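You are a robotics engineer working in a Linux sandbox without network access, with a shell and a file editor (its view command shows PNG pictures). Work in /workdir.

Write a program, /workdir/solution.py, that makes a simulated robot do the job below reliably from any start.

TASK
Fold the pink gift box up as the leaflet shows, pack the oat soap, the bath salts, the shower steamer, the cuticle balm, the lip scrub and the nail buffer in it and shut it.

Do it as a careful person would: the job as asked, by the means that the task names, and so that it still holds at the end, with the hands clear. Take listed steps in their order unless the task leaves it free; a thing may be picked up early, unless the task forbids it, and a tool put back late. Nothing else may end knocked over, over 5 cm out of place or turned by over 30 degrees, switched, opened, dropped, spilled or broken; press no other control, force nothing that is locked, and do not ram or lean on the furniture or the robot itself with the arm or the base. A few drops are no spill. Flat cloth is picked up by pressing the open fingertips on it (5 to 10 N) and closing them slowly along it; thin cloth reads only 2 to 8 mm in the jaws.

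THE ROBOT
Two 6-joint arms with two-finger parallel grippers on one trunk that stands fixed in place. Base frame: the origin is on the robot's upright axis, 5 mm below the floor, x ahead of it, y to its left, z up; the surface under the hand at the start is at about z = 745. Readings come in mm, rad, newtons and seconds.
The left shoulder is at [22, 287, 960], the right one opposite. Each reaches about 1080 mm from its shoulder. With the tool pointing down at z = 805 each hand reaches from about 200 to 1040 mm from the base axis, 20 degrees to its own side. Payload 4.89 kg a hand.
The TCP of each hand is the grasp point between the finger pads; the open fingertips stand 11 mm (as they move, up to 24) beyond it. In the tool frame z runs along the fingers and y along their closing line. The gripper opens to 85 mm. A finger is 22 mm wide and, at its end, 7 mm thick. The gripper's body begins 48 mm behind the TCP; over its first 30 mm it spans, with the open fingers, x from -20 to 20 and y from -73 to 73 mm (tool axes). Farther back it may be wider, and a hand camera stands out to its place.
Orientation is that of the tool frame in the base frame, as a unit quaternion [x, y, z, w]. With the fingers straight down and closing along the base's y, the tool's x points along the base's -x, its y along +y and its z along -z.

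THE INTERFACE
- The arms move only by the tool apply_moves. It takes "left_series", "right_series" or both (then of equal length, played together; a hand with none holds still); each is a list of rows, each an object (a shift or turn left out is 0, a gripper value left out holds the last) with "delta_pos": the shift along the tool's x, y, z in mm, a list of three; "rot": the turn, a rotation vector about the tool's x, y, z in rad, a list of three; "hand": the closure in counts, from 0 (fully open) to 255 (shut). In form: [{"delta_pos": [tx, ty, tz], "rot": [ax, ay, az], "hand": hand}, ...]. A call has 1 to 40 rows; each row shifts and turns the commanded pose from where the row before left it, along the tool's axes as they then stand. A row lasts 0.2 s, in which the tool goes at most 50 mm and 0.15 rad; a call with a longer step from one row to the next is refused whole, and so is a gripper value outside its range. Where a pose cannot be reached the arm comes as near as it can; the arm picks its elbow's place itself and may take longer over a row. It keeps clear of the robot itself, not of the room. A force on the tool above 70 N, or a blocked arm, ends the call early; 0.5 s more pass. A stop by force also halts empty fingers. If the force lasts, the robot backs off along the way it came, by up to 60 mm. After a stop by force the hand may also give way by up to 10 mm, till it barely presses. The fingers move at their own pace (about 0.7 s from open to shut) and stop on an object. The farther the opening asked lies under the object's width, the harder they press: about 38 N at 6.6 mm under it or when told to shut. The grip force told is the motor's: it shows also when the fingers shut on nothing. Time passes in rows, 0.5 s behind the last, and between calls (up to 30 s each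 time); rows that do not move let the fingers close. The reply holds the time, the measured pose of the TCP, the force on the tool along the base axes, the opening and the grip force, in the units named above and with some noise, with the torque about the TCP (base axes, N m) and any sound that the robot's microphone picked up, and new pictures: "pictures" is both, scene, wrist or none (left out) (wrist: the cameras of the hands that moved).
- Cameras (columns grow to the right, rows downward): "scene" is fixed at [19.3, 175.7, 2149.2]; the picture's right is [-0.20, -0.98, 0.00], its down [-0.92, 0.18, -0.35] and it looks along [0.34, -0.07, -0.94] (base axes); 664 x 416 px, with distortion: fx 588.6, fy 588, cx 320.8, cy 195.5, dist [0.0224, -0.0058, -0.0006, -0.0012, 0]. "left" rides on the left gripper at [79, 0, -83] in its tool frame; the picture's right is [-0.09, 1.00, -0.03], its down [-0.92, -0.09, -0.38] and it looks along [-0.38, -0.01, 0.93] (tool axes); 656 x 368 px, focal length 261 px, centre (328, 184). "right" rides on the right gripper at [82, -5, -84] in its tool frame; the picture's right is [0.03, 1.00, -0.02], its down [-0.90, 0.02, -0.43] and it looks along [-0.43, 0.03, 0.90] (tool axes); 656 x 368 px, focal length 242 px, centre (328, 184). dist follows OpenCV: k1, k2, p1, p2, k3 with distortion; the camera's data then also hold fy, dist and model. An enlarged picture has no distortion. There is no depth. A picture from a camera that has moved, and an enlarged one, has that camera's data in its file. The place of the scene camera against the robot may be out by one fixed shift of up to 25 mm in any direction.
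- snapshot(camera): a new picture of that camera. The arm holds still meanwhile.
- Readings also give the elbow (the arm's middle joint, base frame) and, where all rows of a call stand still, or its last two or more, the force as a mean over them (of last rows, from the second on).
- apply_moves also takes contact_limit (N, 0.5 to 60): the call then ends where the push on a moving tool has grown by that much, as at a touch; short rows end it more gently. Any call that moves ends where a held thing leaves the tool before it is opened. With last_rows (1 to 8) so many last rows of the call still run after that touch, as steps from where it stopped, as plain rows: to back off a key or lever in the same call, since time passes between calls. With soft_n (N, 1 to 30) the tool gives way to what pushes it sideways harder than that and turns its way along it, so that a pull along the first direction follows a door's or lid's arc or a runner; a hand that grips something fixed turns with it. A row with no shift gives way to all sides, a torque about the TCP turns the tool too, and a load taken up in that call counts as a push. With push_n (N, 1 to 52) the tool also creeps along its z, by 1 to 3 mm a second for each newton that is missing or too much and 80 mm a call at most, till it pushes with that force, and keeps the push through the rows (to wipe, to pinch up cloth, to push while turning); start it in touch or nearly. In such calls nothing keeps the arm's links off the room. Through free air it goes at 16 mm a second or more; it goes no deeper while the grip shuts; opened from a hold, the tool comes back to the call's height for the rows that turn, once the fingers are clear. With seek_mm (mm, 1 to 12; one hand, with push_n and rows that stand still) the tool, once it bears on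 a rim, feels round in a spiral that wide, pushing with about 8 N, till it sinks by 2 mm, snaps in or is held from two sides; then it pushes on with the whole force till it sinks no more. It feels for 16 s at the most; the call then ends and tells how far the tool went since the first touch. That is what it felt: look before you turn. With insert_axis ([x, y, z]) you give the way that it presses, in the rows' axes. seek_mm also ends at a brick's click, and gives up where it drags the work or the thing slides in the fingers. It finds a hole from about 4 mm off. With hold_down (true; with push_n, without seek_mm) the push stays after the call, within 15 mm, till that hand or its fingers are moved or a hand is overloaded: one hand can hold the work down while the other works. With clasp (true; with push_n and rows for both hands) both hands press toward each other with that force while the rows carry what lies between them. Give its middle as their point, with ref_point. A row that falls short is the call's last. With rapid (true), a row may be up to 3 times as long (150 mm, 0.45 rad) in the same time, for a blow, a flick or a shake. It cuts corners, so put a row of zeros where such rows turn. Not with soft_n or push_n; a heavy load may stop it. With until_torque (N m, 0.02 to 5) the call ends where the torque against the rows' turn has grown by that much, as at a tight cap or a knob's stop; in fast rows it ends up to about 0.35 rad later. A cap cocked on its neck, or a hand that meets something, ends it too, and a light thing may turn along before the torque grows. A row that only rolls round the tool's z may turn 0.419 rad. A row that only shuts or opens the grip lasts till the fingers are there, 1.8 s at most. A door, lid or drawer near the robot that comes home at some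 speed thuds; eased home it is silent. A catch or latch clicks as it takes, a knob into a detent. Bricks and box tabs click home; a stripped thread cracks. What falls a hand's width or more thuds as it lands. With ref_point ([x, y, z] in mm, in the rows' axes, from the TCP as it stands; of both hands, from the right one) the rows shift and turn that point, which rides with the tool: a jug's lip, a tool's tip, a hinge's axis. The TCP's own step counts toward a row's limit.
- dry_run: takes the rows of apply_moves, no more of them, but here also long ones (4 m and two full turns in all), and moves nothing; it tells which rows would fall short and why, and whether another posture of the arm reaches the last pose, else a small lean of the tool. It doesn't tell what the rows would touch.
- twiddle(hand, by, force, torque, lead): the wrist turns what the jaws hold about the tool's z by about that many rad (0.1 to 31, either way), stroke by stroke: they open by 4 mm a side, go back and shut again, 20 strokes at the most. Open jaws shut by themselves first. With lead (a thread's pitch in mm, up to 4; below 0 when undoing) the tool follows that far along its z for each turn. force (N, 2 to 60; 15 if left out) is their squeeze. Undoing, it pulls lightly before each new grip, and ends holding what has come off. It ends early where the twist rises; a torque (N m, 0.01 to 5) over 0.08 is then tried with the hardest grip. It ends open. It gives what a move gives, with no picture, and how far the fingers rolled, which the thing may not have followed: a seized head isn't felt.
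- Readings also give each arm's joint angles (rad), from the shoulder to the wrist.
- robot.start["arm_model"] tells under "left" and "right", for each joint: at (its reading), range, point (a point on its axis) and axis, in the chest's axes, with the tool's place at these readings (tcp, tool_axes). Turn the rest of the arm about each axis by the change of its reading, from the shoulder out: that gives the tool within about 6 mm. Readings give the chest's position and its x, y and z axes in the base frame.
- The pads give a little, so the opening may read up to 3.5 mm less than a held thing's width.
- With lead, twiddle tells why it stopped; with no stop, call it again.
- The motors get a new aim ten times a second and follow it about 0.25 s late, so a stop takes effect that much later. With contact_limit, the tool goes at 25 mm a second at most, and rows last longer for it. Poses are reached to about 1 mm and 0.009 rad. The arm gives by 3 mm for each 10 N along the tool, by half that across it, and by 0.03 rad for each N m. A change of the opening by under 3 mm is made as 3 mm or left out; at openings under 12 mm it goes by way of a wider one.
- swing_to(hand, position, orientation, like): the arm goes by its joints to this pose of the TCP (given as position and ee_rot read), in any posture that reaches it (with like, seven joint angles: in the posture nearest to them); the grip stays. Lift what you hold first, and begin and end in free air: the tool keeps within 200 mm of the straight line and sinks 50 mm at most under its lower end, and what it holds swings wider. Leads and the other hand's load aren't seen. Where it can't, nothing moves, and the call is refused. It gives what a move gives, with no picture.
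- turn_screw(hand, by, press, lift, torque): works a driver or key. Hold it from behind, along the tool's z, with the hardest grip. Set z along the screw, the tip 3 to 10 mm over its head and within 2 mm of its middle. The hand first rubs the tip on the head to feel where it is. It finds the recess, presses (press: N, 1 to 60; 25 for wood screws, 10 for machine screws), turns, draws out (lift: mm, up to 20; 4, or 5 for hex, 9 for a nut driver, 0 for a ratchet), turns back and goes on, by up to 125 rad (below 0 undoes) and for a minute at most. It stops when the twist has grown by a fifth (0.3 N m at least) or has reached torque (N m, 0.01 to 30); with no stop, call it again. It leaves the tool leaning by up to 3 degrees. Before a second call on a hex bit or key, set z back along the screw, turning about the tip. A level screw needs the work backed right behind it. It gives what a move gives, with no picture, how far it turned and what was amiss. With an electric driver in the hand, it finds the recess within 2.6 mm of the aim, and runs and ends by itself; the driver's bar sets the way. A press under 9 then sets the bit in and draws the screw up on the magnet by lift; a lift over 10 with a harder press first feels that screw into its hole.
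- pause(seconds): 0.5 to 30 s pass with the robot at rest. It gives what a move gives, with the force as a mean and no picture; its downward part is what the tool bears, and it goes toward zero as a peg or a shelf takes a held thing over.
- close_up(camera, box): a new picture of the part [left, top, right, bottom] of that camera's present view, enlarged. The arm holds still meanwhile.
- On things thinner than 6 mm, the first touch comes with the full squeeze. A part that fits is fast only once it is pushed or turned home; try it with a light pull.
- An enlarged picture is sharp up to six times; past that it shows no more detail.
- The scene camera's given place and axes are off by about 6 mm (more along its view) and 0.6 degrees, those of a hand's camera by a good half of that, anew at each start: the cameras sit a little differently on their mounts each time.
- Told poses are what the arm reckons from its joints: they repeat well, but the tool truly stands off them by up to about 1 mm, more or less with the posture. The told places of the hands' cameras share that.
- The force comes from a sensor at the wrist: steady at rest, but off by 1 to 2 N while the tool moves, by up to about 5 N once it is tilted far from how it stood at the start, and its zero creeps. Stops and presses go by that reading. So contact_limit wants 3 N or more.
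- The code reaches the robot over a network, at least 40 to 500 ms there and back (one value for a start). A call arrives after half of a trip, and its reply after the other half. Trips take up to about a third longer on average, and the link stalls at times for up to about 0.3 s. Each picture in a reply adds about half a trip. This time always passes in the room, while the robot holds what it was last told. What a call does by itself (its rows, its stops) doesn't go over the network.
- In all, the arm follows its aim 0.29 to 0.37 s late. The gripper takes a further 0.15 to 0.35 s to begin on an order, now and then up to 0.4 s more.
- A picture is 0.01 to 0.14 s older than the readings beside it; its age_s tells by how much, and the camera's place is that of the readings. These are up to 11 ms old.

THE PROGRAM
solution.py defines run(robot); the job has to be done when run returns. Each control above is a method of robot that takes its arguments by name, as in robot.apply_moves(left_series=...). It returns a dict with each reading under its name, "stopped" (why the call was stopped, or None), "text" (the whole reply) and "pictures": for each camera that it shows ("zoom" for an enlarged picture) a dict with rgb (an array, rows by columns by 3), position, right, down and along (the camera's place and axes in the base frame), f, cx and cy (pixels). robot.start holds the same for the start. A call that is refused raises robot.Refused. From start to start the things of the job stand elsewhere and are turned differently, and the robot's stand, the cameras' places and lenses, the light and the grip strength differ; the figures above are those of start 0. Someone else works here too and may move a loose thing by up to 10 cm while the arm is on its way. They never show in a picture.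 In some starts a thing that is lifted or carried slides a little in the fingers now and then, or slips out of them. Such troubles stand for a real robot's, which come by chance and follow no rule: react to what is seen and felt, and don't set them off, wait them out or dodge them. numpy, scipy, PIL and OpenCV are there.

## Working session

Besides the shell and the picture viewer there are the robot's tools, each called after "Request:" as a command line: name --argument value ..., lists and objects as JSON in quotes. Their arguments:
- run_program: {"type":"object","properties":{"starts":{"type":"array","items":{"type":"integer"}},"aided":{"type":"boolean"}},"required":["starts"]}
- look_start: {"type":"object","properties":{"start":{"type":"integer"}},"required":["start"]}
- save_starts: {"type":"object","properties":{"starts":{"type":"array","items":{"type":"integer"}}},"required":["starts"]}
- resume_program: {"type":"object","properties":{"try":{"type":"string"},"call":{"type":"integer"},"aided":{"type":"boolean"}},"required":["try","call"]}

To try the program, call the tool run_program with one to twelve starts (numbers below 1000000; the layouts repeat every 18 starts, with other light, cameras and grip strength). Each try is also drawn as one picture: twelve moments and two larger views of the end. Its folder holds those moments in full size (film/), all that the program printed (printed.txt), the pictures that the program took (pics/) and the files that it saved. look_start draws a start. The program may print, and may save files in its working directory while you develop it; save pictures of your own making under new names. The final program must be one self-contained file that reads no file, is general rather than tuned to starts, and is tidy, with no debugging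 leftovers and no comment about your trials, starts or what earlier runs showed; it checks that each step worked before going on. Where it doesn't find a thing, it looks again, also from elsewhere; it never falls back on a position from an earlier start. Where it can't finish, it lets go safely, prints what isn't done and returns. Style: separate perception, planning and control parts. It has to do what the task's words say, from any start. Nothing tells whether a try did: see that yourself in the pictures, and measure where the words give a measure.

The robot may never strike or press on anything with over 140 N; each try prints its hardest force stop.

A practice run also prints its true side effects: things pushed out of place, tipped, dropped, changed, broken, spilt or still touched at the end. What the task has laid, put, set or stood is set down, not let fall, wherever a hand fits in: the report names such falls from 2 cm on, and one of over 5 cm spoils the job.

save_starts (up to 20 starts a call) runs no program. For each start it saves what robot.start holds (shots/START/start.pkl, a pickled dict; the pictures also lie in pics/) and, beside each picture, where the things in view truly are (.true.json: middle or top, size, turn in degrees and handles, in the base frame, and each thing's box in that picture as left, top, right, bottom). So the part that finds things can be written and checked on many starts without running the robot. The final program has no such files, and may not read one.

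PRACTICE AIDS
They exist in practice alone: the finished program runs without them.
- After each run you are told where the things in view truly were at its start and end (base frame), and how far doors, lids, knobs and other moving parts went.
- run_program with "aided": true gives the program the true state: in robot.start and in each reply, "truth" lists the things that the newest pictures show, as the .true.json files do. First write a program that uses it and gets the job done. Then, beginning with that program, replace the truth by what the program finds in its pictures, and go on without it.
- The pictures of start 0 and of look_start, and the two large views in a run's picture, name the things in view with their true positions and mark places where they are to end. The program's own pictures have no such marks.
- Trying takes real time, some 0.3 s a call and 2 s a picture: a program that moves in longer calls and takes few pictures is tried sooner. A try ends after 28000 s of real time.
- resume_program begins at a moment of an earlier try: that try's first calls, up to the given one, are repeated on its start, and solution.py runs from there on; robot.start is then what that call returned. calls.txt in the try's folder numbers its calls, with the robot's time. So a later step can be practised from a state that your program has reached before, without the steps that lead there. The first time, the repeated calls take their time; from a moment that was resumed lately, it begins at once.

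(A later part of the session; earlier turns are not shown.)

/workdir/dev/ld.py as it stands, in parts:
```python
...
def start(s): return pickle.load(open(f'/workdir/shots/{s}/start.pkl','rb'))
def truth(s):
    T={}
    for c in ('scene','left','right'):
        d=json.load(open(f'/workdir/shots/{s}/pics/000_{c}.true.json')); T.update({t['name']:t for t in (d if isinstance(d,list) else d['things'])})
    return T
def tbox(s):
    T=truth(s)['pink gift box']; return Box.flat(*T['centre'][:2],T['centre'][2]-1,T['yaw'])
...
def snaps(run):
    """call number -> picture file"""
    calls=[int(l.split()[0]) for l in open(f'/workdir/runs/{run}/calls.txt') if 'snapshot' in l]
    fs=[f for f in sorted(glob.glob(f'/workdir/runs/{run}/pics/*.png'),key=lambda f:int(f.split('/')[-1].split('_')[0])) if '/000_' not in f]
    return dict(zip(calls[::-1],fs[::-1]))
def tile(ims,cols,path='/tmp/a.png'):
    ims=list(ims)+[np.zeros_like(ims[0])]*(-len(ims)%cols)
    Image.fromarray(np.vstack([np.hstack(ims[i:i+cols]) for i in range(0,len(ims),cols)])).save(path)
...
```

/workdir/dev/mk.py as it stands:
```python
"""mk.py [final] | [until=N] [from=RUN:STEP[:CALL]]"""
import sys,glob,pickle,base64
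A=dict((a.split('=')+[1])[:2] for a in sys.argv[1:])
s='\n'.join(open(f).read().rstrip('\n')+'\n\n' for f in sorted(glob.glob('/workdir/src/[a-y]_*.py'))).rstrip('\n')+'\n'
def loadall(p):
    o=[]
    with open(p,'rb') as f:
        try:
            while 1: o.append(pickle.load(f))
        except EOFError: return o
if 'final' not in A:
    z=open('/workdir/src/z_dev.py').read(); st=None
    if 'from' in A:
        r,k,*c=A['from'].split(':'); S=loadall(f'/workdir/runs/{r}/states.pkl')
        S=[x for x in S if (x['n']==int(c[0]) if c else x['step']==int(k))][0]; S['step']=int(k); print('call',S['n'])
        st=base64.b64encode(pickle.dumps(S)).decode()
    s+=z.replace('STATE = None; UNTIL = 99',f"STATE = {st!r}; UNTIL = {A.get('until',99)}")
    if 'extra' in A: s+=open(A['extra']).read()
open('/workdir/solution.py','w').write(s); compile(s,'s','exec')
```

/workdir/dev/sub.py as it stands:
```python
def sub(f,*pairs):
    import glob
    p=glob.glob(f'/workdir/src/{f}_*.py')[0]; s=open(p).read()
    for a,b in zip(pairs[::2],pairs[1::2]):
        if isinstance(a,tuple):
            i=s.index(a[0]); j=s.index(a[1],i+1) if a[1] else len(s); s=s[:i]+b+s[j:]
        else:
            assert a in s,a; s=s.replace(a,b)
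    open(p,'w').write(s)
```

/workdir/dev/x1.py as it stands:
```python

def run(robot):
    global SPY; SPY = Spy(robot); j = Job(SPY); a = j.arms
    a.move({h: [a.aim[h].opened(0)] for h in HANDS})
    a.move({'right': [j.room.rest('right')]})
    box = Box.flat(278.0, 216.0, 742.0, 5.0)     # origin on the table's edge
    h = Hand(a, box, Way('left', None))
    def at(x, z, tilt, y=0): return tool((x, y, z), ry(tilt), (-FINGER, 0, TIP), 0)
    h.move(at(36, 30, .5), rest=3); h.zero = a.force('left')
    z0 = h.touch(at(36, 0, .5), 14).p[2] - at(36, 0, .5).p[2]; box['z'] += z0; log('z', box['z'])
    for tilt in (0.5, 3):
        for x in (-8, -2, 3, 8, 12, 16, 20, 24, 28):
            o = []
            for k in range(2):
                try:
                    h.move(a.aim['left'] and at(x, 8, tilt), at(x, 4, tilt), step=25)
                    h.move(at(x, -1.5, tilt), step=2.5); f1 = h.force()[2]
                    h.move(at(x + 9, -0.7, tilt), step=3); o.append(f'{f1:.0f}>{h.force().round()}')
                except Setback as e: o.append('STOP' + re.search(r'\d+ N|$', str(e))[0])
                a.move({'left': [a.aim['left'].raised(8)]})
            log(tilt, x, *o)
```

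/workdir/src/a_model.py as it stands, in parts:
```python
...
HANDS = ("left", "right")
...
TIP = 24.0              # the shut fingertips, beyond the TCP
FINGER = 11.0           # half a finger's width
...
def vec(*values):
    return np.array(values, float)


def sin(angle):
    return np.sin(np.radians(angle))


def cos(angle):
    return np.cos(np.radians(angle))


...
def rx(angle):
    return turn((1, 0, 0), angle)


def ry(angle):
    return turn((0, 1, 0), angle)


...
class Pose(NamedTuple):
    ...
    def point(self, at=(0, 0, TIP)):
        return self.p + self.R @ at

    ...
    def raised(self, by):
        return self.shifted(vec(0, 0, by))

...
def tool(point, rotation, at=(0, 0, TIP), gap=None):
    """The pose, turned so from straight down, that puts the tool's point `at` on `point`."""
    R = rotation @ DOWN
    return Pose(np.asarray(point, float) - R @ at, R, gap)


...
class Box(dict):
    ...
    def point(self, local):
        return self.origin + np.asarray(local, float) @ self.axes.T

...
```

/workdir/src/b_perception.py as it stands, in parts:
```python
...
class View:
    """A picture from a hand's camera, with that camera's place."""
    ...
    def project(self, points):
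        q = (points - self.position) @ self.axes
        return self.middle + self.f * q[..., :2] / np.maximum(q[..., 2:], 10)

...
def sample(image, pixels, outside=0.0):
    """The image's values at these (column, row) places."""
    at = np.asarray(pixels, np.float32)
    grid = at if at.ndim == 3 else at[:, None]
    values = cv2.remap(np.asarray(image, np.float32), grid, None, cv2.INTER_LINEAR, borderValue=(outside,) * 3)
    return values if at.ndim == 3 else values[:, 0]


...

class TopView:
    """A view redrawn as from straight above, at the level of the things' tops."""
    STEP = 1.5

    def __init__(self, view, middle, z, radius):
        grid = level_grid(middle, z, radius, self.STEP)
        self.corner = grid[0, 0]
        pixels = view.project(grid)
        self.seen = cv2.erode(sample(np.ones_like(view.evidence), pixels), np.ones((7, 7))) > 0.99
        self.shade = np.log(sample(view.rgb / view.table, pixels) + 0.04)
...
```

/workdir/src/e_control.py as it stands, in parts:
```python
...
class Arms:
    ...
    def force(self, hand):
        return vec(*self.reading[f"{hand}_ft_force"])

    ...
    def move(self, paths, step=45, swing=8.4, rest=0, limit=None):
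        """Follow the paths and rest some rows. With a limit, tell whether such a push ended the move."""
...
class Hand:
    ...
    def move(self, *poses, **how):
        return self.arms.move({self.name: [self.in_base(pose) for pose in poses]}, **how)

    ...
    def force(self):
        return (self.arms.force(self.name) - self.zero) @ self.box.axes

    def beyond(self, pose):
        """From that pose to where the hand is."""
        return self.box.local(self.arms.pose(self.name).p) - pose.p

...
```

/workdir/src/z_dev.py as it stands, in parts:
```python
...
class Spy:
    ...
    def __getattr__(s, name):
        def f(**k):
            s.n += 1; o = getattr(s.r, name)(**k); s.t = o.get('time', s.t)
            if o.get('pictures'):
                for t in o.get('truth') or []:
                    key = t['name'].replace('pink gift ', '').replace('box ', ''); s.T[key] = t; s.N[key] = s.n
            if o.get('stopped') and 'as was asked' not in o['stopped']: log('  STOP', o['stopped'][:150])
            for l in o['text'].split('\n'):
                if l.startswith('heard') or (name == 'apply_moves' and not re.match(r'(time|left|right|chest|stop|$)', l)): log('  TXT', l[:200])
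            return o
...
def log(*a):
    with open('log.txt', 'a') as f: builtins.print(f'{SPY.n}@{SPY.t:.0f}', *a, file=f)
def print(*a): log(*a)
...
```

Request:
run_program --starts '[6,24]' --aided true

```text
start 6: the program ran to its end; ended at 207 s after 146 calls; force stops 8, the hardest at 135 N; side effects: none; picture: runs/056_start6/film.png
truly, at the start (base frame, mm): pink gift box middle [471.0, 97.0, 738.0], turned 1.0 degrees; oat soap middle [409.0, -171.0, 753.0], turned 84.0 degrees; pink gift box inside top [471.0, 98.0, 739.0], turned 1.0 degrees; bath salts middle [410.0, -234.0, 755.0], turned -143.0 degrees; shower steamer middle [474.0, -192.0, 755.0], turned -153.0 degrees; cuticle balm middle [477.0, -263.0, 752.0], turned 123.0 degrees; lip scrub middle [562.0, -190.0, 755.0], turned -54.0 degrees; nail buffer middle [561.0, -247.0, 754.0], turned 106.0 degrees; coral towel middle [645.0, -448.0, 758.0], its own corners [[607.0, -334.0, 743.0], [566.0, -441.0, 743.0], [543.0, -560.0, 744.0], [638.0, -354.0, 779.0]], 29% lying open; pink gift box right side middle [593.0, 99.0, 738.0], turned to 0.0 degrees (shut 90.0, open 0.0); pink gift box right front ear middle [594.0, -18.0, 738.0], turned to -0.0 degrees (shut 90.0, open 0.0); pink gift box front wall middle [472.0, -19.0, 738.0], turned to -0.0 degrees (shut 90.0, open 0.0); pink gift box wall top middle [473.0, -47.0, 738.0], turned to -0.0 degrees (shut 90.0, open 0.0); pink gift box right back ear middle [591.0, 214.0, 738.0], turned to 0.0 degrees (shut 90.0, open 0.0); gift box leaflet middle [800.0, -25.0, 870.0], turned -98.0 degrees; pink gift box inner wall middle [473.0, -75.0, 738.0], turned to -0.0 degrees (shut 90.0, open 0.0)
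truly, at the end (base frame, mm): pink gift box middle [471.0, 97.0, 738.0], turned 1.0 degrees; oat soap middle [409.0, -171.0, 753.0], turned 84.0 degrees; pink gift box inside top [471.0, 98.0, 739.0], turned 1.0 degrees; bath salts middle [410.0, -234.0, 755.0], turned -143.0 degrees; shower steamer middle [474.0, -192.0, 755.0], turned -153.0 degrees; cuticle balm middle [477.0, -263.0, 752.0], turned 123.0 degrees; lip scrub middle [562.0, -190.0, 755.0], turned -54.0 degrees; nail buffer middle [561.0, -247.0, 754.0], turned 106.0 degrees; pink gift box left back ear middle [347.0, 211.0, 738.0], turned to 0.0 degrees (shut 90.0, open 0.0); pink gift box left lid wing middle [354.0, 327.0, 738.0], turned to 0.0 degrees (shut 90.0, open 0.0); pink gift box left side middle [349.0, 96.0, 738.0], turned to 0.0 degrees (shut 90.0, open 0.0); pink gift box back wall middle [469.0, 213.0, 738.0], turned to -0.0 degrees (shut 90.0, open 0.0); pink gift box lid middle [467.0, 325.0, 738.0], turned to 0.0 degrees (shut 90.0, open 0.0); pink gift box left front ear middle [350.0, -21.0, 738.0], turned to -0.0 degrees (shut 90.0, open 0.0); pink gift box lid flap middle [466.0, 433.0, 738.0], turned to 0.0 degrees (shut 90.0, open 0.0); pink gift box right back ear middle [591.0, 214.0, 738.0], turned to 0.0 degrees (shut 90.0, open 0.0)
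truly, parts that move: pink gift box right side turns from 90 (shut) to 0 (open) degrees: 0 at the start, 0 to 0 on the way, 0 at the end; pink gift box right front ear turns from 90 (shut) to 0 (open) degrees: -0 at the start, -0 to -0 on the way, -0 at the end; pink gift box front wall turns from 90 (shut) to 0 (open) degrees: -0 at the start, -0 to -0 on the way, -0 at the end; pink gift box wall top turns from 90 (shut) to 0 (open) degrees: -0 at the start, -0 to -0 on the way, -0 at the end; pink gift box right back ear turns from 90 (shut) to 0 (open) degrees: 0 at the start, 0 to 0 on the way, 0 at the end; pink gift box inner wall turns from 90 (shut) to 0 (open) degrees: -0 at the start, -0 to -0 on the way, -0 at the end; pink gift box back wall turns from 90 (shut) to 0 (open) degrees: -0 at the start, -0 to -0 on the way, -0 at the end; pink gift box left back ear turns from 90 (shut) to 0 (open) degrees: 0 at the start, 0 to 0 on the way, 0 at the end

start 24: the program ran to its end; ended at 194 s after 147 calls; force stops 16, the hardest at 143 N; side effects: none; picture: runs/056_start24/film.png
truly, at the start (base frame, mm): pink gift box middle [471.0, 97.0, 738.0], turned 1.0 degrees; oat soap middle [409.0, -171.0, 753.0], turned 84.0 degrees; pink gift box inside top [471.0, 98.0, 739.0], turned 1.0 degrees; bath salts middle [410.0, -234.0, 755.0], turned -143.0 degrees; shower steamer middle [474.0, -192.0, 755.0], turned -153.0 degrees; cuticle balm middle [477.0, -263.0, 752.0], turned 123.0 degrees; lip scrub middle [562.0, -191.0, 755.0], turned -54.0 degrees; nail buffer middle [561.0, -248.0, 754.0], turned 106.0 degrees; pink gift box right side middle [593.0, 99.0, 738.0], turned to 0.0 degrees (shut 90.0, open 0.0); pink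 gift box right back ear middle [591.0, 214.0, 738.0], turned to 0.0 degrees (shut 90.0, open 0.0); gift box leaflet middle [800.0, -25.0, 870.0], turned -98.0 degrees; pink gift box right front ear middle [594.0, -18.0, 738.0], turned to -0.0 degrees (shut 90.0, open 0.0); pink gift box back wall middle [469.0, 213.0, 738.0], turned to -0.0 degrees (shut 90.0, open 0.0); pink gift box front wall middle [472.0, -19.0, 738.0], turned to -0.0 degrees (shut 90.0, open 0.0); pink gift box wall top middle [473.0, -47.0, 738.0], turned to -0.0 degrees (shut 90.0, open 0.0); pink gift box right lid wing middle [581.0, 330.0, 738.0], turned to 0.0 degrees (shut 90.0, open 0.0)
truly, at the end (base frame, mm): pink gift box middle [471.0, 97.0, 738.0], turned 1.0 degrees; oat soap middle [409.0, -171.0, 753.0], turned 84.0 degrees; pink gift box inside top [471.0, 98.0, 739.0], turned 1.0 degrees; bath salts middle [410.0, -234.0, 755.0], turned -143.0 degrees; shower steamer middle [474.0, -192.0, 755.0], turned -153.0 degrees; cuticle balm middle [477.0, -263.0, 752.0], turned 123.0 degrees; lip scrub middle [562.0, -191.0, 755.0], turned -54.0 degrees; nail buffer middle [561.0, -248.0, 754.0], turned 106.0 degrees; pink gift box left back ear middle [347.0, 210.0, 738.0], turned to 0.0 degrees (shut 90.0, open 0.0); pink gift box left lid wing middle [354.0, 327.0, 738.0], turned to 0.0 degrees (shut 90.0, open 0.0); pink gift box left side middle [349.0, 95.0, 738.0], turned to 0.0 degrees (shut 90.0, open 0.0); pink gift box back wall middle [469.0, 213.0, 738.0], turned to -0.0 degrees (shut 90.0, open 0.0); pink gift box lid middle [468.0, 325.0, 738.0], turned to 0.0 degrees (shut 90.0, open 0.0); pink gift box left front ear middle [350.0, -21.0, 738.0], turned to -0.0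 degrees (shut 90.0, open 0.0); pink gift box lid flap middle [466.0, 433.0, 738.0], turned to 0.0 degrees (shut 90.0, open 0.0); pink gift box right back ear middle [591.0, 214.0, 738.0], turned to 0.0 degrees (shut 90.0, open 0.0)
truly, parts that move: pink gift box right side turns from 90 (shut) to 0 (open) degrees: 0 at the start, 0 to 0 on the way, 0 at the end; pink gift box right back ear turns from 90 (shut) to 0 (open) degrees: 0 at the start, 0 to 0 on the way, 0 at the end; pink gift box right front ear turns from 90 (shut) to 0 (open) degrees: -0 at the start, -0 to -0 on the way, -0 at the end; pink gift box back wall turns from 90 (shut) to 0 (open) degrees: -0 at the start, -0 to -0 on the way, -0 at the end; pink gift box front wall turns from 90 (shut) to 0 (open) degrees: -0 at the start, -0 to -0 on the way, -0 at the end; pink gift box wall top turns from 90 (shut) to 0 (open) degrees: -0 at the start, -0 to -0 on the way, -0 at the end; pink gift box right lid wing turns from 90 (shut) to 0 (open) degrees: 0 at the start, 0 to 0 on the way, 0 at the end; pink gift box left back ear turns from 90 (shut) to 0 (open) degrees: 0 at the start, 0 to 0 on the way, 0 at the end
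```

```bash
cd /workdir && for s in 6 24; do grep -v "  STOP" runs/056_start$s/log.txt | cut -d' ' -f2-; done; grep "  STOP" runs/056_start24/log.txt | head -3
```

```text
  touch left -5.1
z 736.9049219559778
0.5 -8 0>[-2. -0.  0.] 0>[-1. -0. -0.]
0.5 -2 0>[-15.  -0.   4.] 0>[-13.  -3.   3.]
0.5 3 STOP75 N STOP110 N
0.5 8 STOP104 N STOP127 N
0.5 12 STOP99 N STOP93 N
0.5 16 STOP76 N STOP135 N
0.5 20 2>[-1.  0. -0.] 7>[-1.  0.  0.]
0.5 24 2>[-1.  1. -0.] -0>[-1.  1.  0.]
0.5 28 5>[-1.  1.  0.] 3>[-0.  0.  0.]
3 -8 0>[-1.  1. -0.] 0>[-1.  1.  0.]
3 -2 0>[-1.  1.  0.] 0>[-1.  1.  0.]
3 3 6>[-0.  0.  0.] 6>[-0.  1. -0.]
3 8 1>[-0.  1.  0.] 0>[-0.  1. -0.]
3 12 0>[-0.  1.  0.] 1>[-0.  0. -0.]
3 16 0>[0. 1. 0.] 0>[-0.  1.  0.]
3 20 1>[-0.  1.  0.] 5>[-0.  0. -0.]
3 24 1>[-0.  0. -0.] 1>[-0.  0. -0.]
3 28 1>[-0.  1.  0.] 0>[0. 1. 0.]
  touch left -5.1
z 736.9049219559778
0.5 -8 0>[-2. -1.  0.] 0>[-1. -0. -0.]
0.5 -2 0>[-16.  -1.   5.] -0>[-15.  -3.   4.]
0.5 3 STOP84 N STOP110 N
0.5 8 STOP70 N STOP132 N
0.5 12 6>[-2.  0.  7.] STOP95 N
0.5 16 STOP143 N STOP107 N
0.5 20 STOP70 N STOP78 N
0.5 24 STOP104 N STOP111 N
0.5 28 STOP75 N STOP70 N
3 -8 -0>[-5. -1.  2.] 0>[-4. -0.  3.]
3 -2 0>[-19.  -1.   5.] -0>[-18.   0.   5.]
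3 3 STOP91 N STOP70 N
3 8 STOP106 N 10>[-1. -1. -1.]
3 12 1>[-0. -1. -0.] 0>[-1. -1. -0.]
3 16 1>[-1. -1. -0.] 0>[-1. -1. -0.]
3 20 -0>[-1. -1. -0.] -0>[-0. -1. -0.]
3 24 0>[-1. -1. -1.] 0>[-1. -1. -0.]
3 28 0>[-1. -0. -0.] 0>[-1. -1. -0.]
24@34   STOP stopped in row 3 (left hand): the force on the tool passed its limit at 84 N (the readings are from after the stop); the commanded pose is now the mea
28@40   STOP stopped in row 3 (left hand): the force on the tool passed its limit at 110 N (the readings are from after the stop); the commanded pose is now the me
32@44   STOP stopped in row 3 (left hand): the force on the tool passed its limit at 70 N (the readings are from after the stop); the commanded pose is now the mea
```

```bash
cd /workdir && grep "  STOP" runs/056_start24/log.txt | sed -E 's/@.*row ([0-9]).* at ([0-9]+) N.*/ r\1 \2/' | tr '\n' ';'; echo; awk '$1>=44 && $1<=80' runs/056_start24/trace.txt | cut -d'O' -f1
```

```text
24 r3 84;28 r3 110;32 r3 70;36 r4 132;44 r4 95;48 r4 143;51 r3 107;55 r3 70;59 r4 78;63 r3 104;67 r3 111;71 r4 75;75 r3 70;95 r4 91;98 r3 70;102 r4 106;
46 l [5.  0.  4.1] off [ 0.6 -1.  -0.9] F [-0.5 -0.4 -0.3] 
47 l [ 5.   0.  -1.4] off [ 0.6 -1.   1.3] F [-1.3 -0.4  6.1] 
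50 l [5.  0.  4.1] off [ 0.3 -0.3 -1. ] F [ 0.1 -0.9 -0.3] 
53 l [9.  0.  4.1] off [ 0.7 -0.2 -0.1] F [-0.7 -0.6 -0.2] 
54 l [ 9.   0.  -1.4] off [ 0.8 -0.2  1.3] F [-1.6 -0.2  5.2] 
57 l [9.  0.  4.1] off [-0.2  0.3 -0. ] F [-0.1 -0.6 -0.2] 
58 l [ 9.   0.  -1.4] off [-0.7 -0.3  1.3] F [-0.5 -0.6  2.6] 
61 l [13.   0.   4.1] off [-0.5  0.1 -0.4] F [-0.1 -0.8  0.1] 
62 l [13.   0.  -1.4] off [-0.6 -0.2  1.1] F [-1.3 -1.3  6.1] 
65 l [13.   0.   4.1] off [ 0.9 -0.6 -1.1] F [-0.1 -0.8  0.2] 
66 l [13.   0.  -1.4] off [ 0.8 -0.7  1.3] F [-2.3 -0.4  6.9] 
69 l [17.   0.   4.1] off [-0.3  0.5 -0.2] F [-0.4 -0.7  0.2] 
70 l [17.   0.  -1.4] off [-0.5  0.6  1.3] F [-1.5 -0.1  4.9] 
73 l [17.   0.   4.1] off [ 1.  -0.4  0.6] F [-0.8 -0.5 -0.2] 
74 l [17.   0.  -1.4] off [-0.   0.2  1.4] F [-0.7 -0.4  3.4] 
77 l [-19.    0.    4.6] off [-0.8  0.1 -0. ] F [ 0.2 -0.6  0. ] 
78 l [-19.    0.   -0.9] off [-0.3  0.3  0.5] F [-0.2 -0.5 -0.2] 
79 l [-10.    0.   -0.1] off [-1.   0.3  0.3] F [-5.3 -0.5  2.2] 
```

```bash
cd /workdir; python3 - <<'E'
s=open('dev/x1.py').read()
i=s.index("    for tilt in (0.5, 3):")
s=s[:i]+'''    for tilt in ((0.5, 0), (2.5, 0), (5, 0), (2.5, 3)):
        o = []
        for x in (8, 13, 18, 24, 32, 42, 60):
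            o.append(f'| {x}:')
            for k in range(2):
                ph = 'd'
                try:
                    h.move(at(x, 8, tilt), at(x, 4, tilt), step=25)
                    for z in (-1, -2, -3, -4):
                        h.move(at(x, z, tilt), step=2.5)
                        if h.force()[2] > 2.5: break
                    ph = 's'
                    h.move(at(x + 6, z, tilt), step=3); o.append(f'{h.force()[2]:.0f}')
                except Setback as e: o.append(ph + re.search(r'\\d+ N|$', str(e))[0])
                a.move({'left': [a.aim['left'].raised(8)]})
        log(tilt, *o)
'''
s=s.replace("def at(x, z, tilt, y=0): return tool((x, y, z), ry(tilt), (-FINGER, 0, TIP), 0)","def at(x, z, tilt, y=280): return tool((x, y, z), ry(tilt[0]) @ rx(tilt[1]), (-FINGER, 0, TIP), 0)").replace(", .5)",", (.5, 0))").replace("at(36,","at(70,")
open('dev/x1.py','w').write(s)
E
python3 dev/mk.py extra=dev/x1.py
```

```text
(no output)
```

Request:
run_program --starts '[24]' --aided true

```text
start 24: the program crashed; ended at 11 s after 5 calls; force stops 0; side effects: none; picture: runs/057_start24/film.png
truly, at the start (base frame, mm): pink gift box middle [471.0, 97.0, 738.0], turned 1.0 degrees; oat soap middle [409.0, -171.0, 753.0], turned 84.0 degrees; pink gift box inside top [471.0, 98.0, 739.0], turned 1.0 degrees; bath salts middle [410.0, -234.0, 755.0], turned -143.0 degrees; shower steamer middle [474.0, -192.0, 755.0], turned -153.0 degrees; cuticle balm middle [477.0, -263.0, 752.0], turned 123.0 degrees; lip scrub middle [562.0, -191.0, 755.0], turned -54.0 degrees; nail buffer middle [561.0, -248.0, 754.0], turned 106.0 degrees; pink gift box right side middle [593.0, 99.0, 738.0], turned to 0.0 degrees (shut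 90.0, open 0.0); pink gift box right back ear middle [591.0, 214.0, 738.0], turned to 0.0 degrees (shut 90.0, open 0.0); gift box leaflet middle [800.0, -25.0, 870.0], turned -98.0 degrees; pink gift box right front ear middle [594.0, -18.0, 738.0], turned to -0.0 degrees (shut 90.0, open 0.0); pink gift box back wall middle [469.0, 213.0, 738.0], turned to -0.0 degrees (shut 90.0, open 0.0); pink gift box front wall middle [472.0, -19.0, 738.0], turned to -0.0 degrees (shut 90.0, open 0.0); pink gift box wall top middle [473.0, -47.0, 738.0], turned to -0.0 degrees (shut 90.0, open 0.0); pink gift box right lid wing middle [581.0, 330.0, 738.0], turned to 0.0 degrees (shut 90.0, open 0.0)
truly, at the end (base frame, mm): pink gift box middle [471.0, 97.0, 738.0], turned 1.0 degrees; oat soap middle [409.0, -171.0, 753.0], turned 84.0 degrees; pink gift box inside top [471.0, 98.0, 739.0], turned 1.0 degrees; bath salts middle [410.0, -234.0, 755.0], turned -143.0 degrees; shower steamer middle [474.0, -192.0, 755.0], turned -153.0 degrees; cuticle balm middle [477.0, -263.0, 752.0], turned 123.0 degrees; lip scrub middle [562.0, -191.0, 755.0], turned -54.0 degrees; nail buffer middle [561.0, -248.0, 754.0], turned 106.0 degrees; pink gift box lid flap middle [466.0, 433.0, 738.0], turned to 0.0 degrees (shut 90.0, open 0.0); pink gift box left lid wing middle [354.0, 327.0, 738.0], turned to 0.0 degrees (shut 90.0, open 0.0); pink gift box lid middle [468.0, 325.0, 738.0], turned to 0.0 degrees (shut 90.0, open 0.0); pink gift box left back ear middle [347.0, 210.0, 738.0], turned to 0.0 degrees (shut 90.0, open 0.0); pink gift box right lid wing middle [581.0, 330.0, 738.0], turned to 0.0 degrees (shut 90.0, open 0.0); pink gift box back wall middle [469.0, 213.0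, 738.0], turned to -0.0 degrees (shut 90.0, open 0.0); gift board middle [490.0, -209.0, 740.0], turned -93.0 degrees; pink gift box right back ear middle [591.0, 214.0, 738.0], turned to 0.0 degrees (shut 90.0, open 0.0)
truly, parts that move: pink gift box right side turns from 90 (shut) to 0 (open) degrees: 0 at the start, 0 to 0 on the way, 0 at the end; pink gift box right back ear turns from 90 (shut) to 0 (open) degrees: 0 at the start, 0 to 0 on the way, 0 at the end; pink gift box right front ear turns from 90 (shut) to 0 (open) degrees: -0 at the start, -0 to -0 on the way, -0 at the end; pink gift box back wall turns from 90 (shut) to 0 (open) degrees: -0 at the start, -0 to -0 on the way, -0 at the end; pink gift box front wall turns from 90 (shut) to 0 (open) degrees: -0 at the start, -0 to -0 on the way, -0 at the end; pink gift box wall top turns from 90 (shut) to 0 (open) degrees: -0 at the start, -0 to -0 on the way, -0 at the end; pink gift box right lid wing turns from 90 (shut) to 0 (open) degrees: 0 at the start, 0 to 0 on the way, 0 at the end; pink gift box lid flap turns from 90 (shut) to 0 (open) degrees: 0 at the start, 0 to 0 on the way, 0 at the end
Traceback (most recent call last):
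  File "solution.py", line 1766, in run
    z0 = h.touch(at(70, 0, (.5, 0)), 14).p[2] - at(70, 0, (.5, 0)).p[2]; box['z'] += z0; log('z', box['z'])
         ~~~~~~~^^^^^^^^^^^^^^^^^^^^^^^^
  File "solution.py", line 1719, in g
    r = f(*a, **k)
  File "solution.py", line 1211, in touch
    raise Setback(f"the {self.name} hand felt nothing under it")
<run_path>.Setback: the left hand felt nothing under it
```

```bash
cd /workdir && sed -i 's/742.0, 5.0)/742.0, -8.0)/' dev/x1.py && python3 - <<'E'
s=open('/workdir/dev/x1.py').read()
s=s.replace("log('z', box['z'])\n","""log('z', box['z'])
    h.move(at(70, 20, (.5, 0)), at(-30, 20, (.5, 0)), at(-30, -8, (.5, 0))); h.move(at(30, -8, (.5, 0)), step=2.5, limit=4)
    e = h.beyond(at(0, -8, (.5, 0)))[0]; log('edge', e); h.move(at(e - 10, -8, (.5, 0)), at(e - 10, 20, (.5, 0))); box['x'] += e
""")
open('/workdir/dev/x1.py','w').write(s)
E
python3 dev/mk.py extra=dev/x1.py
```

```text
(no output)
```

Request:
run_program --starts '[24]' --aided true

```text
start 24: the program ran to its end; ended at 448 s after 400 calls; force stops 0; side effects: none; picture: runs/058_start24/film.png
truly, at the start (base frame, mm): pink gift box middle [471.0, 97.0, 738.0], turned 1.0 degrees; oat soap middle [409.0, -171.0, 753.0], turned 84.0 degrees; pink gift box inside top [471.0, 98.0, 739.0], turned 1.0 degrees; bath salts middle [410.0, -234.0, 755.0], turned -143.0 degrees; shower steamer middle [474.0, -192.0, 755.0], turned -153.0 degrees; cuticle balm middle [477.0, -263.0, 752.0], turned 123.0 degrees; lip scrub middle [562.0, -191.0, 755.0], turned -54.0 degrees; nail buffer middle [561.0, -248.0, 754.0], turned 106.0 degrees; pink gift box right side middle [593.0, 99.0, 738.0], turned to 0.0 degrees (shut 90.0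, open 0.0); pink gift box right back ear middle [591.0, 214.0, 738.0], turned to 0.0 degrees (shut 90.0, open 0.0); gift box leaflet middle [800.0, -25.0, 870.0], turned -98.0 degrees; pink gift box right front ear middle [594.0, -18.0, 738.0], turned to -0.0 degrees (shut 90.0, open 0.0); pink gift box back wall middle [469.0, 213.0, 738.0], turned to -0.0 degrees (shut 90.0, open 0.0); pink gift box front wall middle [472.0, -19.0, 738.0], turned to -0.0 degrees (shut 90.0, open 0.0); pink gift box wall top middle [473.0, -47.0, 738.0], turned to -0.0 degrees (shut 90.0, open 0.0); pink gift box right lid wing middle [581.0, 330.0, 738.0], turned to 0.0 degrees (shut 90.0, open 0.0)
truly, at the end (base frame, mm): pink gift box middle [471.0, 97.0, 738.0], turned 1.0 degrees; oat soap middle [409.0, -171.0, 753.0], turned 84.0 degrees; pink gift box inside top [471.0, 98.0, 739.0], turned 1.0 degrees; bath salts middle [410.0, -234.0, 755.0], turned -143.0 degrees; shower steamer middle [474.0, -192.0, 755.0], turned -153.0 degrees; cuticle balm middle [477.0, -263.0, 752.0], turned 123.0 degrees; lip scrub middle [562.0, -191.0, 755.0], turned -54.0 degrees; nail buffer middle [561.0, -248.0, 754.0], turned 106.0 degrees; pink gift box lid flap middle [466.0, 433.0, 738.0], turned to 0.0 degrees (shut 90.0, open 0.0); pink gift box lid middle [468.0, 325.0, 738.0], turned to 0.0 degrees (shut 90.0, open 0.0); pink gift box right lid wing middle [581.0, 330.0, 738.0], turned to 0.0 degrees (shut 90.0, open 0.0); pink gift box left lid wing middle [354.0, 327.0, 738.0], turned to 0.0 degrees (shut 90.0, open 0.0); pink gift box back wall middle [469.0, 213.0, 738.0], turned to -0.0 degrees (shut 90.0, open 0.0); pink gift box right back ear middle [591.0, 214.0, 738.0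], turned to 0.0 degrees (shut 90.0, open 0.0); pink gift box left back ear middle [347.0, 210.0, 738.0], turned to 0.0 degrees (shut 90.0, open 0.0); gift board middle [490.0, -209.0, 740.0], turned -93.0 degrees
truly, parts that move: pink gift box right side turns from 90 (shut) to 0 (open) degrees: 0 at the start, 0 to 0 on the way, 0 at the end; pink gift box right back ear turns from 90 (shut) to 0 (open) degrees: 0 at the start, 0 to 0 on the way, 0 at the end; pink gift box right front ear turns from 90 (shut) to 0 (open) degrees: -0 at the start, -0 to -0 on the way, -0 at the end; pink gift box back wall turns from 90 (shut) to 0 (open) degrees: -0 at the start, -0 to -0 on the way, -0 at the end; pink gift box front wall turns from 90 (shut) to 0 (open) degrees: -0 at the start, -0 to -0 on the way, -0 at the end; pink gift box wall top turns from 90 (shut) to 0 (open) degrees: -0 at the start, -0 to -0 on the way, -0 at the end; pink gift box right lid wing turns from 90 (shut) to 0 (open) degrees: 0 at the start, 0 to 0 on the way, 0 at the end; pink gift box lid flap turns from 90 (shut) to 0 (open) degrees: 0 at the start, 0 to 0 on the way, 0 at the end
```

```bash
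cd /workdir && cat runs/058_start24/log.txt | cut -c1-200; sed -n 1,16p runs/058_start24/trace.txt | cut -d'O' -f1
```

```text
5@11   touch left -5.1
5@11 z 736.9049219559778
7@18 edge 71.89817029336956
106@128 (0.5, 0) | 8: 0 -0 | 13: 0 -0 | 18: -0 0 | 24: -1 -0 | 32: -0 -0 | 42: -0 0 | 60: 0 0
204@234 (2.5, 0) | 8: -0 -0 | 13: -0 -0 | 18: -1 -0 | 24: -1 0 | 32: -0 0 | 42: -0 -0 | 60: -0 -0
302@341 (5, 0) | 8: -0 -0 | 13: -0 -1 | 18: -0 -0 | 24: 0 -1 | 32: -1 -0 | 42: -1 -0 | 60: -0 -0
400@448 (2.5, 3) | 8: -0 -0 | 13: -0 -0 | 18: -0 -0 | 24: -0 -1 | 32: 0 -0 | 42: -0 -0 | 60: -0 -1
3 l [ 59.  280.   30.1] off [-0.4  0.2  0.4] F [-0.1 -0.7  0.4] 
4 l [ 59.  280.   14.1] off [-0.1  0.2  0.3] F [-0.2  0.4 -0.1] 
5 l [ 59.  280.  -17.9] off [-0.2  0.7 12.9] F [-0.5  0.7  0.4] 
6 l [-41.  280.   -7.9] off [42.1  0.5 27.4] F [0.1 0.5 0.1] 
7 l [ 19.  280.   -7.9] off [41.9  0.1 27.5] F [-1.   0.5  0. ] 
8 l [ 50.9 280.   20.1] off [42.   0.3 27.8] F [ 0.3  0.3 -0.9] 
9 l [ -3.  280.    4.1] off [41.7  0.6 27.4] F [-0.6  0.2  0. ] 
10 l [ -3.  280.   -0.9] off [41.7  0.6 27.5] F [-0.4  0.5  0.8] 
11 l [ -3.  280.   -1.9] off [41.6  0.6 27.3] F [-0.7  0.4  0.2] 
12 l [ -3.  280.   -2.9] off [41.6  0.7 27.4] F [-0.4  0.   0.5] 
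13 l [ -3.  280.   -3.9] off [41.5  0.6 27.2] F [-0.4 -0.2  0.2] 
14 l [  3.  280.   -3.9] off [41.5  0.9 27.3] F [-0.9  0.4  0. ] 
16 l [ -3.  280.    4.1] off [42.3  0.9 26.8] F [-0.3  0.5  0.1] 
17 l [ -3.  280.   -0.9] off [42.   0.1 26.7] F [-0.3  0.8  0.1] 
18 l [ -3.  280.   -1.9] off [41.8  0.2 26.8] F [-0.3  0.5  0.1] 
19 l [ -3.  280.   -2.9] off [41.5  0.  26.7] F [-0.3  0.7  0.1] 
```

```bash
cd /workdir; sed -i 's/y=280/y=0/; s/at(70,/at(30,/g; s/(8, 13, 18, 24, 32, 42, 60)/(3, 8, 13, 18, 24, 30, 34)/; s/at(-30,/at(-14,/g' dev/x1.py && python3 - <<'E'
exec(open('dev/sub.py').read())
sub('z', "(time|left|right|chest|stop|$)", "(time|left_|right_|chest|stop|$)")
E
python3 dev/mk.py extra=dev/x1.py; cat dev/x1.py | sed -n 8,14p
```

```text
    def at(x, z, tilt, y=0): return tool((x, y, z), ry(tilt[0]) @ rx(tilt[1]), (-FINGER, 0, TIP), 0)
    h.move(at(30, 30, (.5, 0)), rest=3); h.zero = a.force('left')
    z0 = h.touch(at(30, 0, (.5, 0)), 14).p[2] - at(30, 0, (.5, 0)).p[2]; box['z'] += z0; log('z', box['z'])
    h.move(at(30, 20, (.5, 0)), at(-14, 20, (.5, 0)), at(-14, -8, (.5, 0))); h.move(at(30, -8, (.5, 0)), step=2.5, limit=4)
    e = h.beyond(at(0, -8, (.5, 0)))[0]; log('edge', e); h.move(at(e - 10, -8, (.5, 0)), at(e - 10, 20, (.5, 0))); box['x'] += e
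    for tilt in ((0.5, 0), (2.5, 0), (5, 0), (2.5, 3)):
        o = []
```

Request:
run_program --starts '[24]' --aided true

```text
start 24: the program crashed; ended at 33 s after 23 calls; force stops 5, the hardest at 138 N; side effects: none; picture: runs/059_start24/film.png
truly, at the start (base frame, mm): pink gift box middle [471.0, 97.0, 738.0], turned 1.0 degrees; oat soap middle [409.0, -171.0, 753.0], turned 84.0 degrees; pink gift box inside top [471.0, 98.0, 739.0], turned 1.0 degrees; bath salts middle [410.0, -234.0, 755.0], turned -143.0 degrees; shower steamer middle [474.0, -192.0, 755.0], turned -153.0 degrees; cuticle balm middle [477.0, -263.0, 752.0], turned 123.0 degrees; lip scrub middle [562.0, -191.0, 755.0], turned -54.0 degrees; nail buffer middle [561.0, -248.0, 754.0], turned 106.0 degrees; pink gift box right side middle [593.0, 99.0, 738.0], turned to 0.0 degrees (shut 90.0, open 0.0); pink gift box right back ear middle [591.0, 214.0, 738.0], turned to 0.0 degrees (shut 90.0, open 0.0); gift box leaflet middle [800.0, -25.0, 870.0], turned -98.0 degrees; pink gift box right front ear middle [594.0, -18.0, 738.0], turned to -0.0 degrees (shut 90.0, open 0.0); pink gift box back wall middle [469.0, 213.0, 738.0], turned to -0.0 degrees (shut 90.0, open 0.0); pink gift box front wall middle [472.0, -19.0, 738.0], turned to -0.0 degrees (shut 90.0, open 0.0); pink gift box wall top middle [473.0, -47.0, 738.0], turned to -0.0 degrees (shut 90.0, open 0.0); pink gift box right lid wing middle [581.0, 330.0, 738.0], turned to 0.0 degrees (shut 90.0, open 0.0)
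truly, at the end (base frame, mm): pink gift box middle [471.0, 97.0, 738.0], turned 1.0 degrees; oat soap middle [409.0, -171.0, 753.0], turned 84.0 degrees; pink gift box inside top [471.0, 98.0, 739.0], turned 1.0 degrees; bath salts middle [410.0, -234.0, 755.0], turned -143.0 degrees; shower steamer middle [474.0, -192.0, 755.0], turned -153.0 degrees; cuticle balm middle [477.0, -263.0, 752.0], turned 123.0 degrees; lip scrub middle [562.0, -191.0, 755.0], turned -54.0 degrees; nail buffer middle [561.0, -248.0, 754.0], turned 106.0 degrees; pink gift box left back ear middle [347.0, 210.0, 738.0], turned to 0.0 degrees (shut 90.0, open 0.0); pink gift box left lid wing middle [354.0, 327.0, 738.0], turned to 0.0 degrees (shut 90.0, open 0.0); pink gift box left side middle [349.0, 95.0, 738.0], turned to 0.0 degrees (shut 90.0, open 0.0); pink gift box back wall middle [469.0, 213.0, 738.0], turned to -0.0 degrees (shut 90.0, open 0.0); pink gift box lid middle [468.0, 325.0, 738.0], turned to 0.0 degrees (shut 90.0, open 0.0); pink gift box left front ear middle [350.0, -21.0, 738.0], turned to -0.0 degrees (shut 90.0, open 0.0); pink gift box lid flap middle [466.0, 433.0, 738.0], turned to 0.0 degrees (shut 90.0, open 0.0); pink gift box front wall middle [472.0, -19.0, 738.0], turned to -0.0 degrees (shut 90.0, open 0.0)
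truly, parts that move: pink gift box right side turns from 90 (shut) to 0 (open) degrees: 0 at the start, 0 to 0 on the way, 0 at the end; pink gift box right back ear turns from 90 (shut) to 0 (open) degrees: 0 at the start, 0 to 0 on the way, 0 at the end; pink gift box right front ear turns from 90 (shut) to 0 (open) degrees: -0 at the start, -0 to -0 on the way, -0 at the end; pink gift box back wall turns from 90 (shut) to 0 (open) degrees: -0 at the start, -0 to -0 on the way, -0 at the end; pink gift box front wall turns from 90 (shut) to 0 (open) degrees: -0 at the start, -0 to -0 on the way, -0 at the end; pink gift box wall top turns from 90 (shut) to 0 (open) degrees: -0 at the start, -0 to -0 on the way, -0 at the end; pink gift box right lid wing turns from 90 (shut) to 0 (open) degrees: 0 at the start, 0 to 0 on the way, 0 at the end; pink gift box left back ear turns from 90 (shut) to 0 (open) degrees: 0 at the start, 0 to 0 on the way, 0 at the end
Traceback (most recent call last):
  File "solution.py", line 1783, in run
    a.move({'left': [a.aim['left'].raised(8)]})
    ~~~~~~^^^^^^^^^^^^^^^^^^^^^^^^^^^^^^^^^^^^^
  File "solution.py", line 1151, in move
    raise Setback(stopped)
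<run_path>.Setback: stopped in row 1 (left hand): the force on the tool passed its limit at 82 N (the readings are from after the stop); the commanded pose is now the measured one
```

```bash
cd /workdir && cat runs/059_start24/log.txt | cut -c1-110; sed -n 1,26p runs/059_start24/trace.txt | cut -d'O' -f1; python3 - <<'E'
exec(open('dev/ld.py').read())
f=sorted(glob.glob('runs/055_start6/pics/*.png')); S=snaps('055_start6')
im=Image.open(S[369]).crop((230,130,430,242)).resize((1000,560),Image.BICUBIC); im.save('/tmp/a.png')
E
```

```text
1@2   TXT left joints allow a turn about the tool's z of: [3.316, -2.618]
1@2   TXT right joints allow a turn about the tool's z of: [3.316, -2.618]
2@3   TXT right joints allow a turn about the tool's z of: [2.967, -2.967]
3@6   TXT left joints allow a turn about the tool's z of: [3.142, -2.793]
4@8   TXT left joints allow a turn about the tool's z of: [3.142, -2.793]
5@10   TXT left joints allow a turn about the tool's z of: [3.142, -2.793]
5@10   touch left -5.1
5@10 z 736.9049219559778
6@12   TXT left joints allow a turn about the tool's z of: [3.142, -2.793]
7@14   TXT left joints allow a turn about the tool's z of: [3.142, -2.793]
7@14 edge -0.5792042700807976
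8@15   TXT left joints allow a turn about the tool's z of: [3.142, -2.793]
9@16   TXT left joints allow a turn about the tool's z of: [3.142, -2.793]
10@18   TXT left joints allow a turn about the tool's z of: [3.142, -2.793]
11@19   STOP stopped in row 3 (left hand): the force on the tool passed its limit at 75 N (the readings are fr
11@19   TXT left joints allow a turn about the tool's z of: [3.142, -2.793]
12@20   TXT left joints allow a turn about the tool's z of: [3.142, -2.793]
13@21   TXT left joints allow a turn about the tool's z of: [3.142, -2.793]
14@22   TXT left joints allow a turn about the tool's z of: [3.142, -2.793]
15@24   STOP stopped in row 3 (left hand): the force on the tool passed its limit at 138 N (the readings are f
15@24   TXT left joints allow a turn about the tool's z of: [3.142, -2.793]
16@25   TXT left joints allow a turn about the tool's z of: [3.142, -2.793]
17@26   TXT left joints allow a turn about the tool's z of: [3.142, -2.793]
18@28   STOP stopped in row 3 (left hand): the force on the tool passed its limit at 87 N (the readings are fr
18@28   TXT left joints allow a turn about the tool's z of: [3.142, -2.793]
19@29   TXT left joints allow a turn about the tool's z of: [3.142, -2.793]
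20@30   TXT left joints allow a turn about the tool's z of: [3.142, -2.793]
21@32   TXT left joints allow a turn about the tool's z of: [3.142, -2.793]
22@33   STOP stopped in row 2 (left hand): the force on the tool passed its limit at 134 N (the readings are f
22@33   TXT left joints allow a turn about the tool's z of: [3.142, -2.793]
23@33   STOP stopped in row 1 (left hand): the force on the tool passed its limit at 82 N (the readings are fr
23@33   TXT left joints allow a turn about the tool's z of: [3.142, -2.793]
3 l [19.   0.  30.1] off [0.6 0.6 0.1] F [-0.1  0.8  0.2] 
4 l [19.   0.  14.1] off [-0.3  0.5  0.1] F [-0.3 -1.   0.2] 
5 l [ 19.    0.  -17.9] off [ 0.6  0.4 12.9] F [ 0.1 -1.   0.4] 
6 l [-25.    0.   -7.9] off [-0.   0.6  0.1] F [-0.1 -1.  -0.1] 
7 l [19.   0.  -7.9] off [-30.6   0.4  -0.8] F [-0.9 -0.8 -0.9] 
8 l [-21.6   0.   20.1] off [ 0.   0.4 -0.2] F [-0.4 -0.7 -0.9] 
9 l [-8.   0.   4.1] off [ 0.4  0.3 -0.3] F [-0.5 -1.1  0.5] 
10 l [-8.   0.  -0.9] off [0.2 0.1 0.9] F [-1.6 -0.   5.4] 
13 l [-8.   0.   4.1] off [ 0.9 -0.5 -1.2] F [-0.1 -0.7  0.1] 
14 l [-8.   0.  -0.9] off [ 0.5 -0.2  0.7] F [-2.7  0.5  8.7] 
17 l [-3.   0.   4.1] off [-1.1 -0.7 -0.7] F [-0.2 -0.7 -0.1] 
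20 l [-3.   0.   4.1] off [-0.   0.3 -1.3] F [-0.1 -0.8  0.1] 
21 l [-3.   0.  -0.9] off [-0.4  0.2  0.9] F [-2.2  0.1  8.5] 
```

```bash
cd /workdir; python3 - <<'E'
exec(open('dev/sub.py').read())
sub('z', "(time|left_|right_|chest|stop|$)", "(time|left_|right_|\\w+ joints allow|chest|stop|$)")
sub('b', '''class TopView:
''', '''def near_edge(views, box):
    """The table's edge toward the robot, as its x abreast of the box and its skew."""
    xs, ys = np.meshgrid(np.arange(-400.0, -60), np.arange(-300.0, 450, 8))
    skews, scores = np.arange(-20, 20.1, 0.5), []
    for skew in skews:
        grid, total, count = box.origin + np.dstack([xs - ys * sin(skew) / cos(skew), ys, 0 * xs]), 0, 20
        for view in views:
            pixels = view.project(grid)
            shade = np.log(sample(view.rgb, pixels) / view.table + 0.04)
            usable = sample(~view.pink, pixels) > 0.99
            usable = usable[:, 4:] & usable[:, :-4] & (shade[:, 4:].max(axis=-1) > -1)
            step = np.linalg.norm(shade[:, 4:] - shade[:, :-4], axis=-1)
            total, count = total + (usable * step / (step + 0.15)).sum(axis=0), count + usable.sum(axis=0)
        scores.append(total / count)
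    row, column = np.unravel_index(np.argmax(scores), np.shape(scores))
    return box["x"] + xs[0, column + 2], skews[row], np.max(scores)


class TopView:
''')
E
cat > /tmp/t.py <<'E'
exec(open('dev/ld.py').read())
ims=[]
for s in list(range(18))+[19,25,31,43,49,1013,50007]:
    b=tbox(s); P=start(s)['pictures']; V=[View(h,P[h],np.zeros(6),b) for h in HANDS]
    t=time.time(); x,k,sc=near_edge(V,b)
    n=vec(cos(k),sin(k),0); d=lambda q:(b.point(q)-vec(x,b['y'],b['z']))@n
    lf=truth(s).get('gift box leaflet',{}).get('yaw',0)
    print(s,f'{x:.0f} {k} sc{sc:.2f} leaflet{lf+90:.0f} wall d',[round(d((-148,y,0))) for y in (-75,0,75)],'wing',[round(d((-137,y,0))) for y in (205,285)],f'{time.time()-t:.1f}s')
    if s<18:
        im=V[0].rgb.astype(np.uint8).copy()
        for y in range(-400,500,25): cv2.circle(im,tuple(np.round(V[0].project(vec(x-y*np.tan(np.radians(k)),b['y']+y,b['z']))).astype(int).tolist()),2,(0,255,0),-1)
        ims.append(cv2.resize(im,None,fx=.5,fy=.5,interpolation=cv2.INTER_AREA))
tile(ims,4)
E
python3 /tmp/t.py
```

```text
0 376 -13.0 sc0.11 leaflet90 wall d [-21, -17, -13] wing [4, 9] 0.5s
1 482 6.0 sc0.56 leaflet90 wall d [48, 65, 82] wing [121, 139] 0.5s
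2 609 6.0 sc0.61 leaflet90 wall d [11, 33, 54] wing [103, 126] 0.5s
3 403 -5.0 sc0.61 leaflet90 wall d [92, 63, 34] wing [-7, -38] 0.5s
4 375 15.5 sc0.10 leaflet6 wall d [-60, -66, -72] wing [-71, -77] 0.5s
5 460 4.0 sc0.51 leaflet90 wall d [-13, -11, -10] wing [3, 5] 0.5s
6 357 18.0 sc0.26 leaflet-8 wall d [-55, -33, -11] wing [37, 61] 0.5s
7 268 -20.0 sc0.01 leaflet-9 wall d [-43, -75, -107] wing [-152, -185] 0.5s
8 391 14.0 sc0.21 leaflet-12 wall d [-90, -67, -44] wing [7, 32] 0.5s
9 423 4.5 sc0.68 leaflet90 wall d [70, 68, 66] wing [74, 72] 0.5s
10 586 -2.0 sc0.63 leaflet90 wall d [-34, -26, -18] wing [6, 14] 0.5s
11 356 19.5 sc0.06 leaflet0 wall d [-105, -77, -50] wing [8, 37] 0.5s
12 630 1.0 sc0.68 leaflet90 wall d [67, 37, 6] wing [-37, -69] 0.5s
13 661 -5.0 sc0.72 leaflet90 wall d [27, 31, 34] wing [52, 56] 0.5s
14 284 18.0 sc0.16 leaflet8 wall d [-72, -34, 3] wing [78, 118] 0.5s
15 352 20.0 sc0.08 leaflet-11 wall d [-95, -88, -82] wing [-59, -52] 0.5s
16 439 3.0 sc0.26 leaflet90 wall d [-78, -85, -91] wing [-91, -98] 0.5s
17 353 20.0 sc0.11 leaflet-10 wall d [-95, -87, -79] wing [-55, -46] 0.5s
19 479 6.0 sc0.68 leaflet90 wall d [51, 68, 84] wing [124, 142] 0.5s
25 -67 -20.0 sc0.00 leaflet-9 wall d [272, 240, 208] wing [163, 129] 0.5s
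31 659 -5.0 sc0.65 leaflet90 wall d [29, 33, 36] wing [54, 58] 0.5s
43 -67 -20.0 sc0.00 leaflet-9 wall d [272, 240, 208] wing [163, 129] 0.5s
49 660 -5.0 sc0.70 leaflet90 wall d [28, 32, 35] wing [53, 57] 0.5s
1013 465 3.5 sc0.61 leaflet90 wall d [-17, -16, -16] wing [-3, -3] 0.5s
50007 409 -4.5 sc0.65 leaflet90 wall d [85, 57, 28] wing [-12, -42] 0.5s
```

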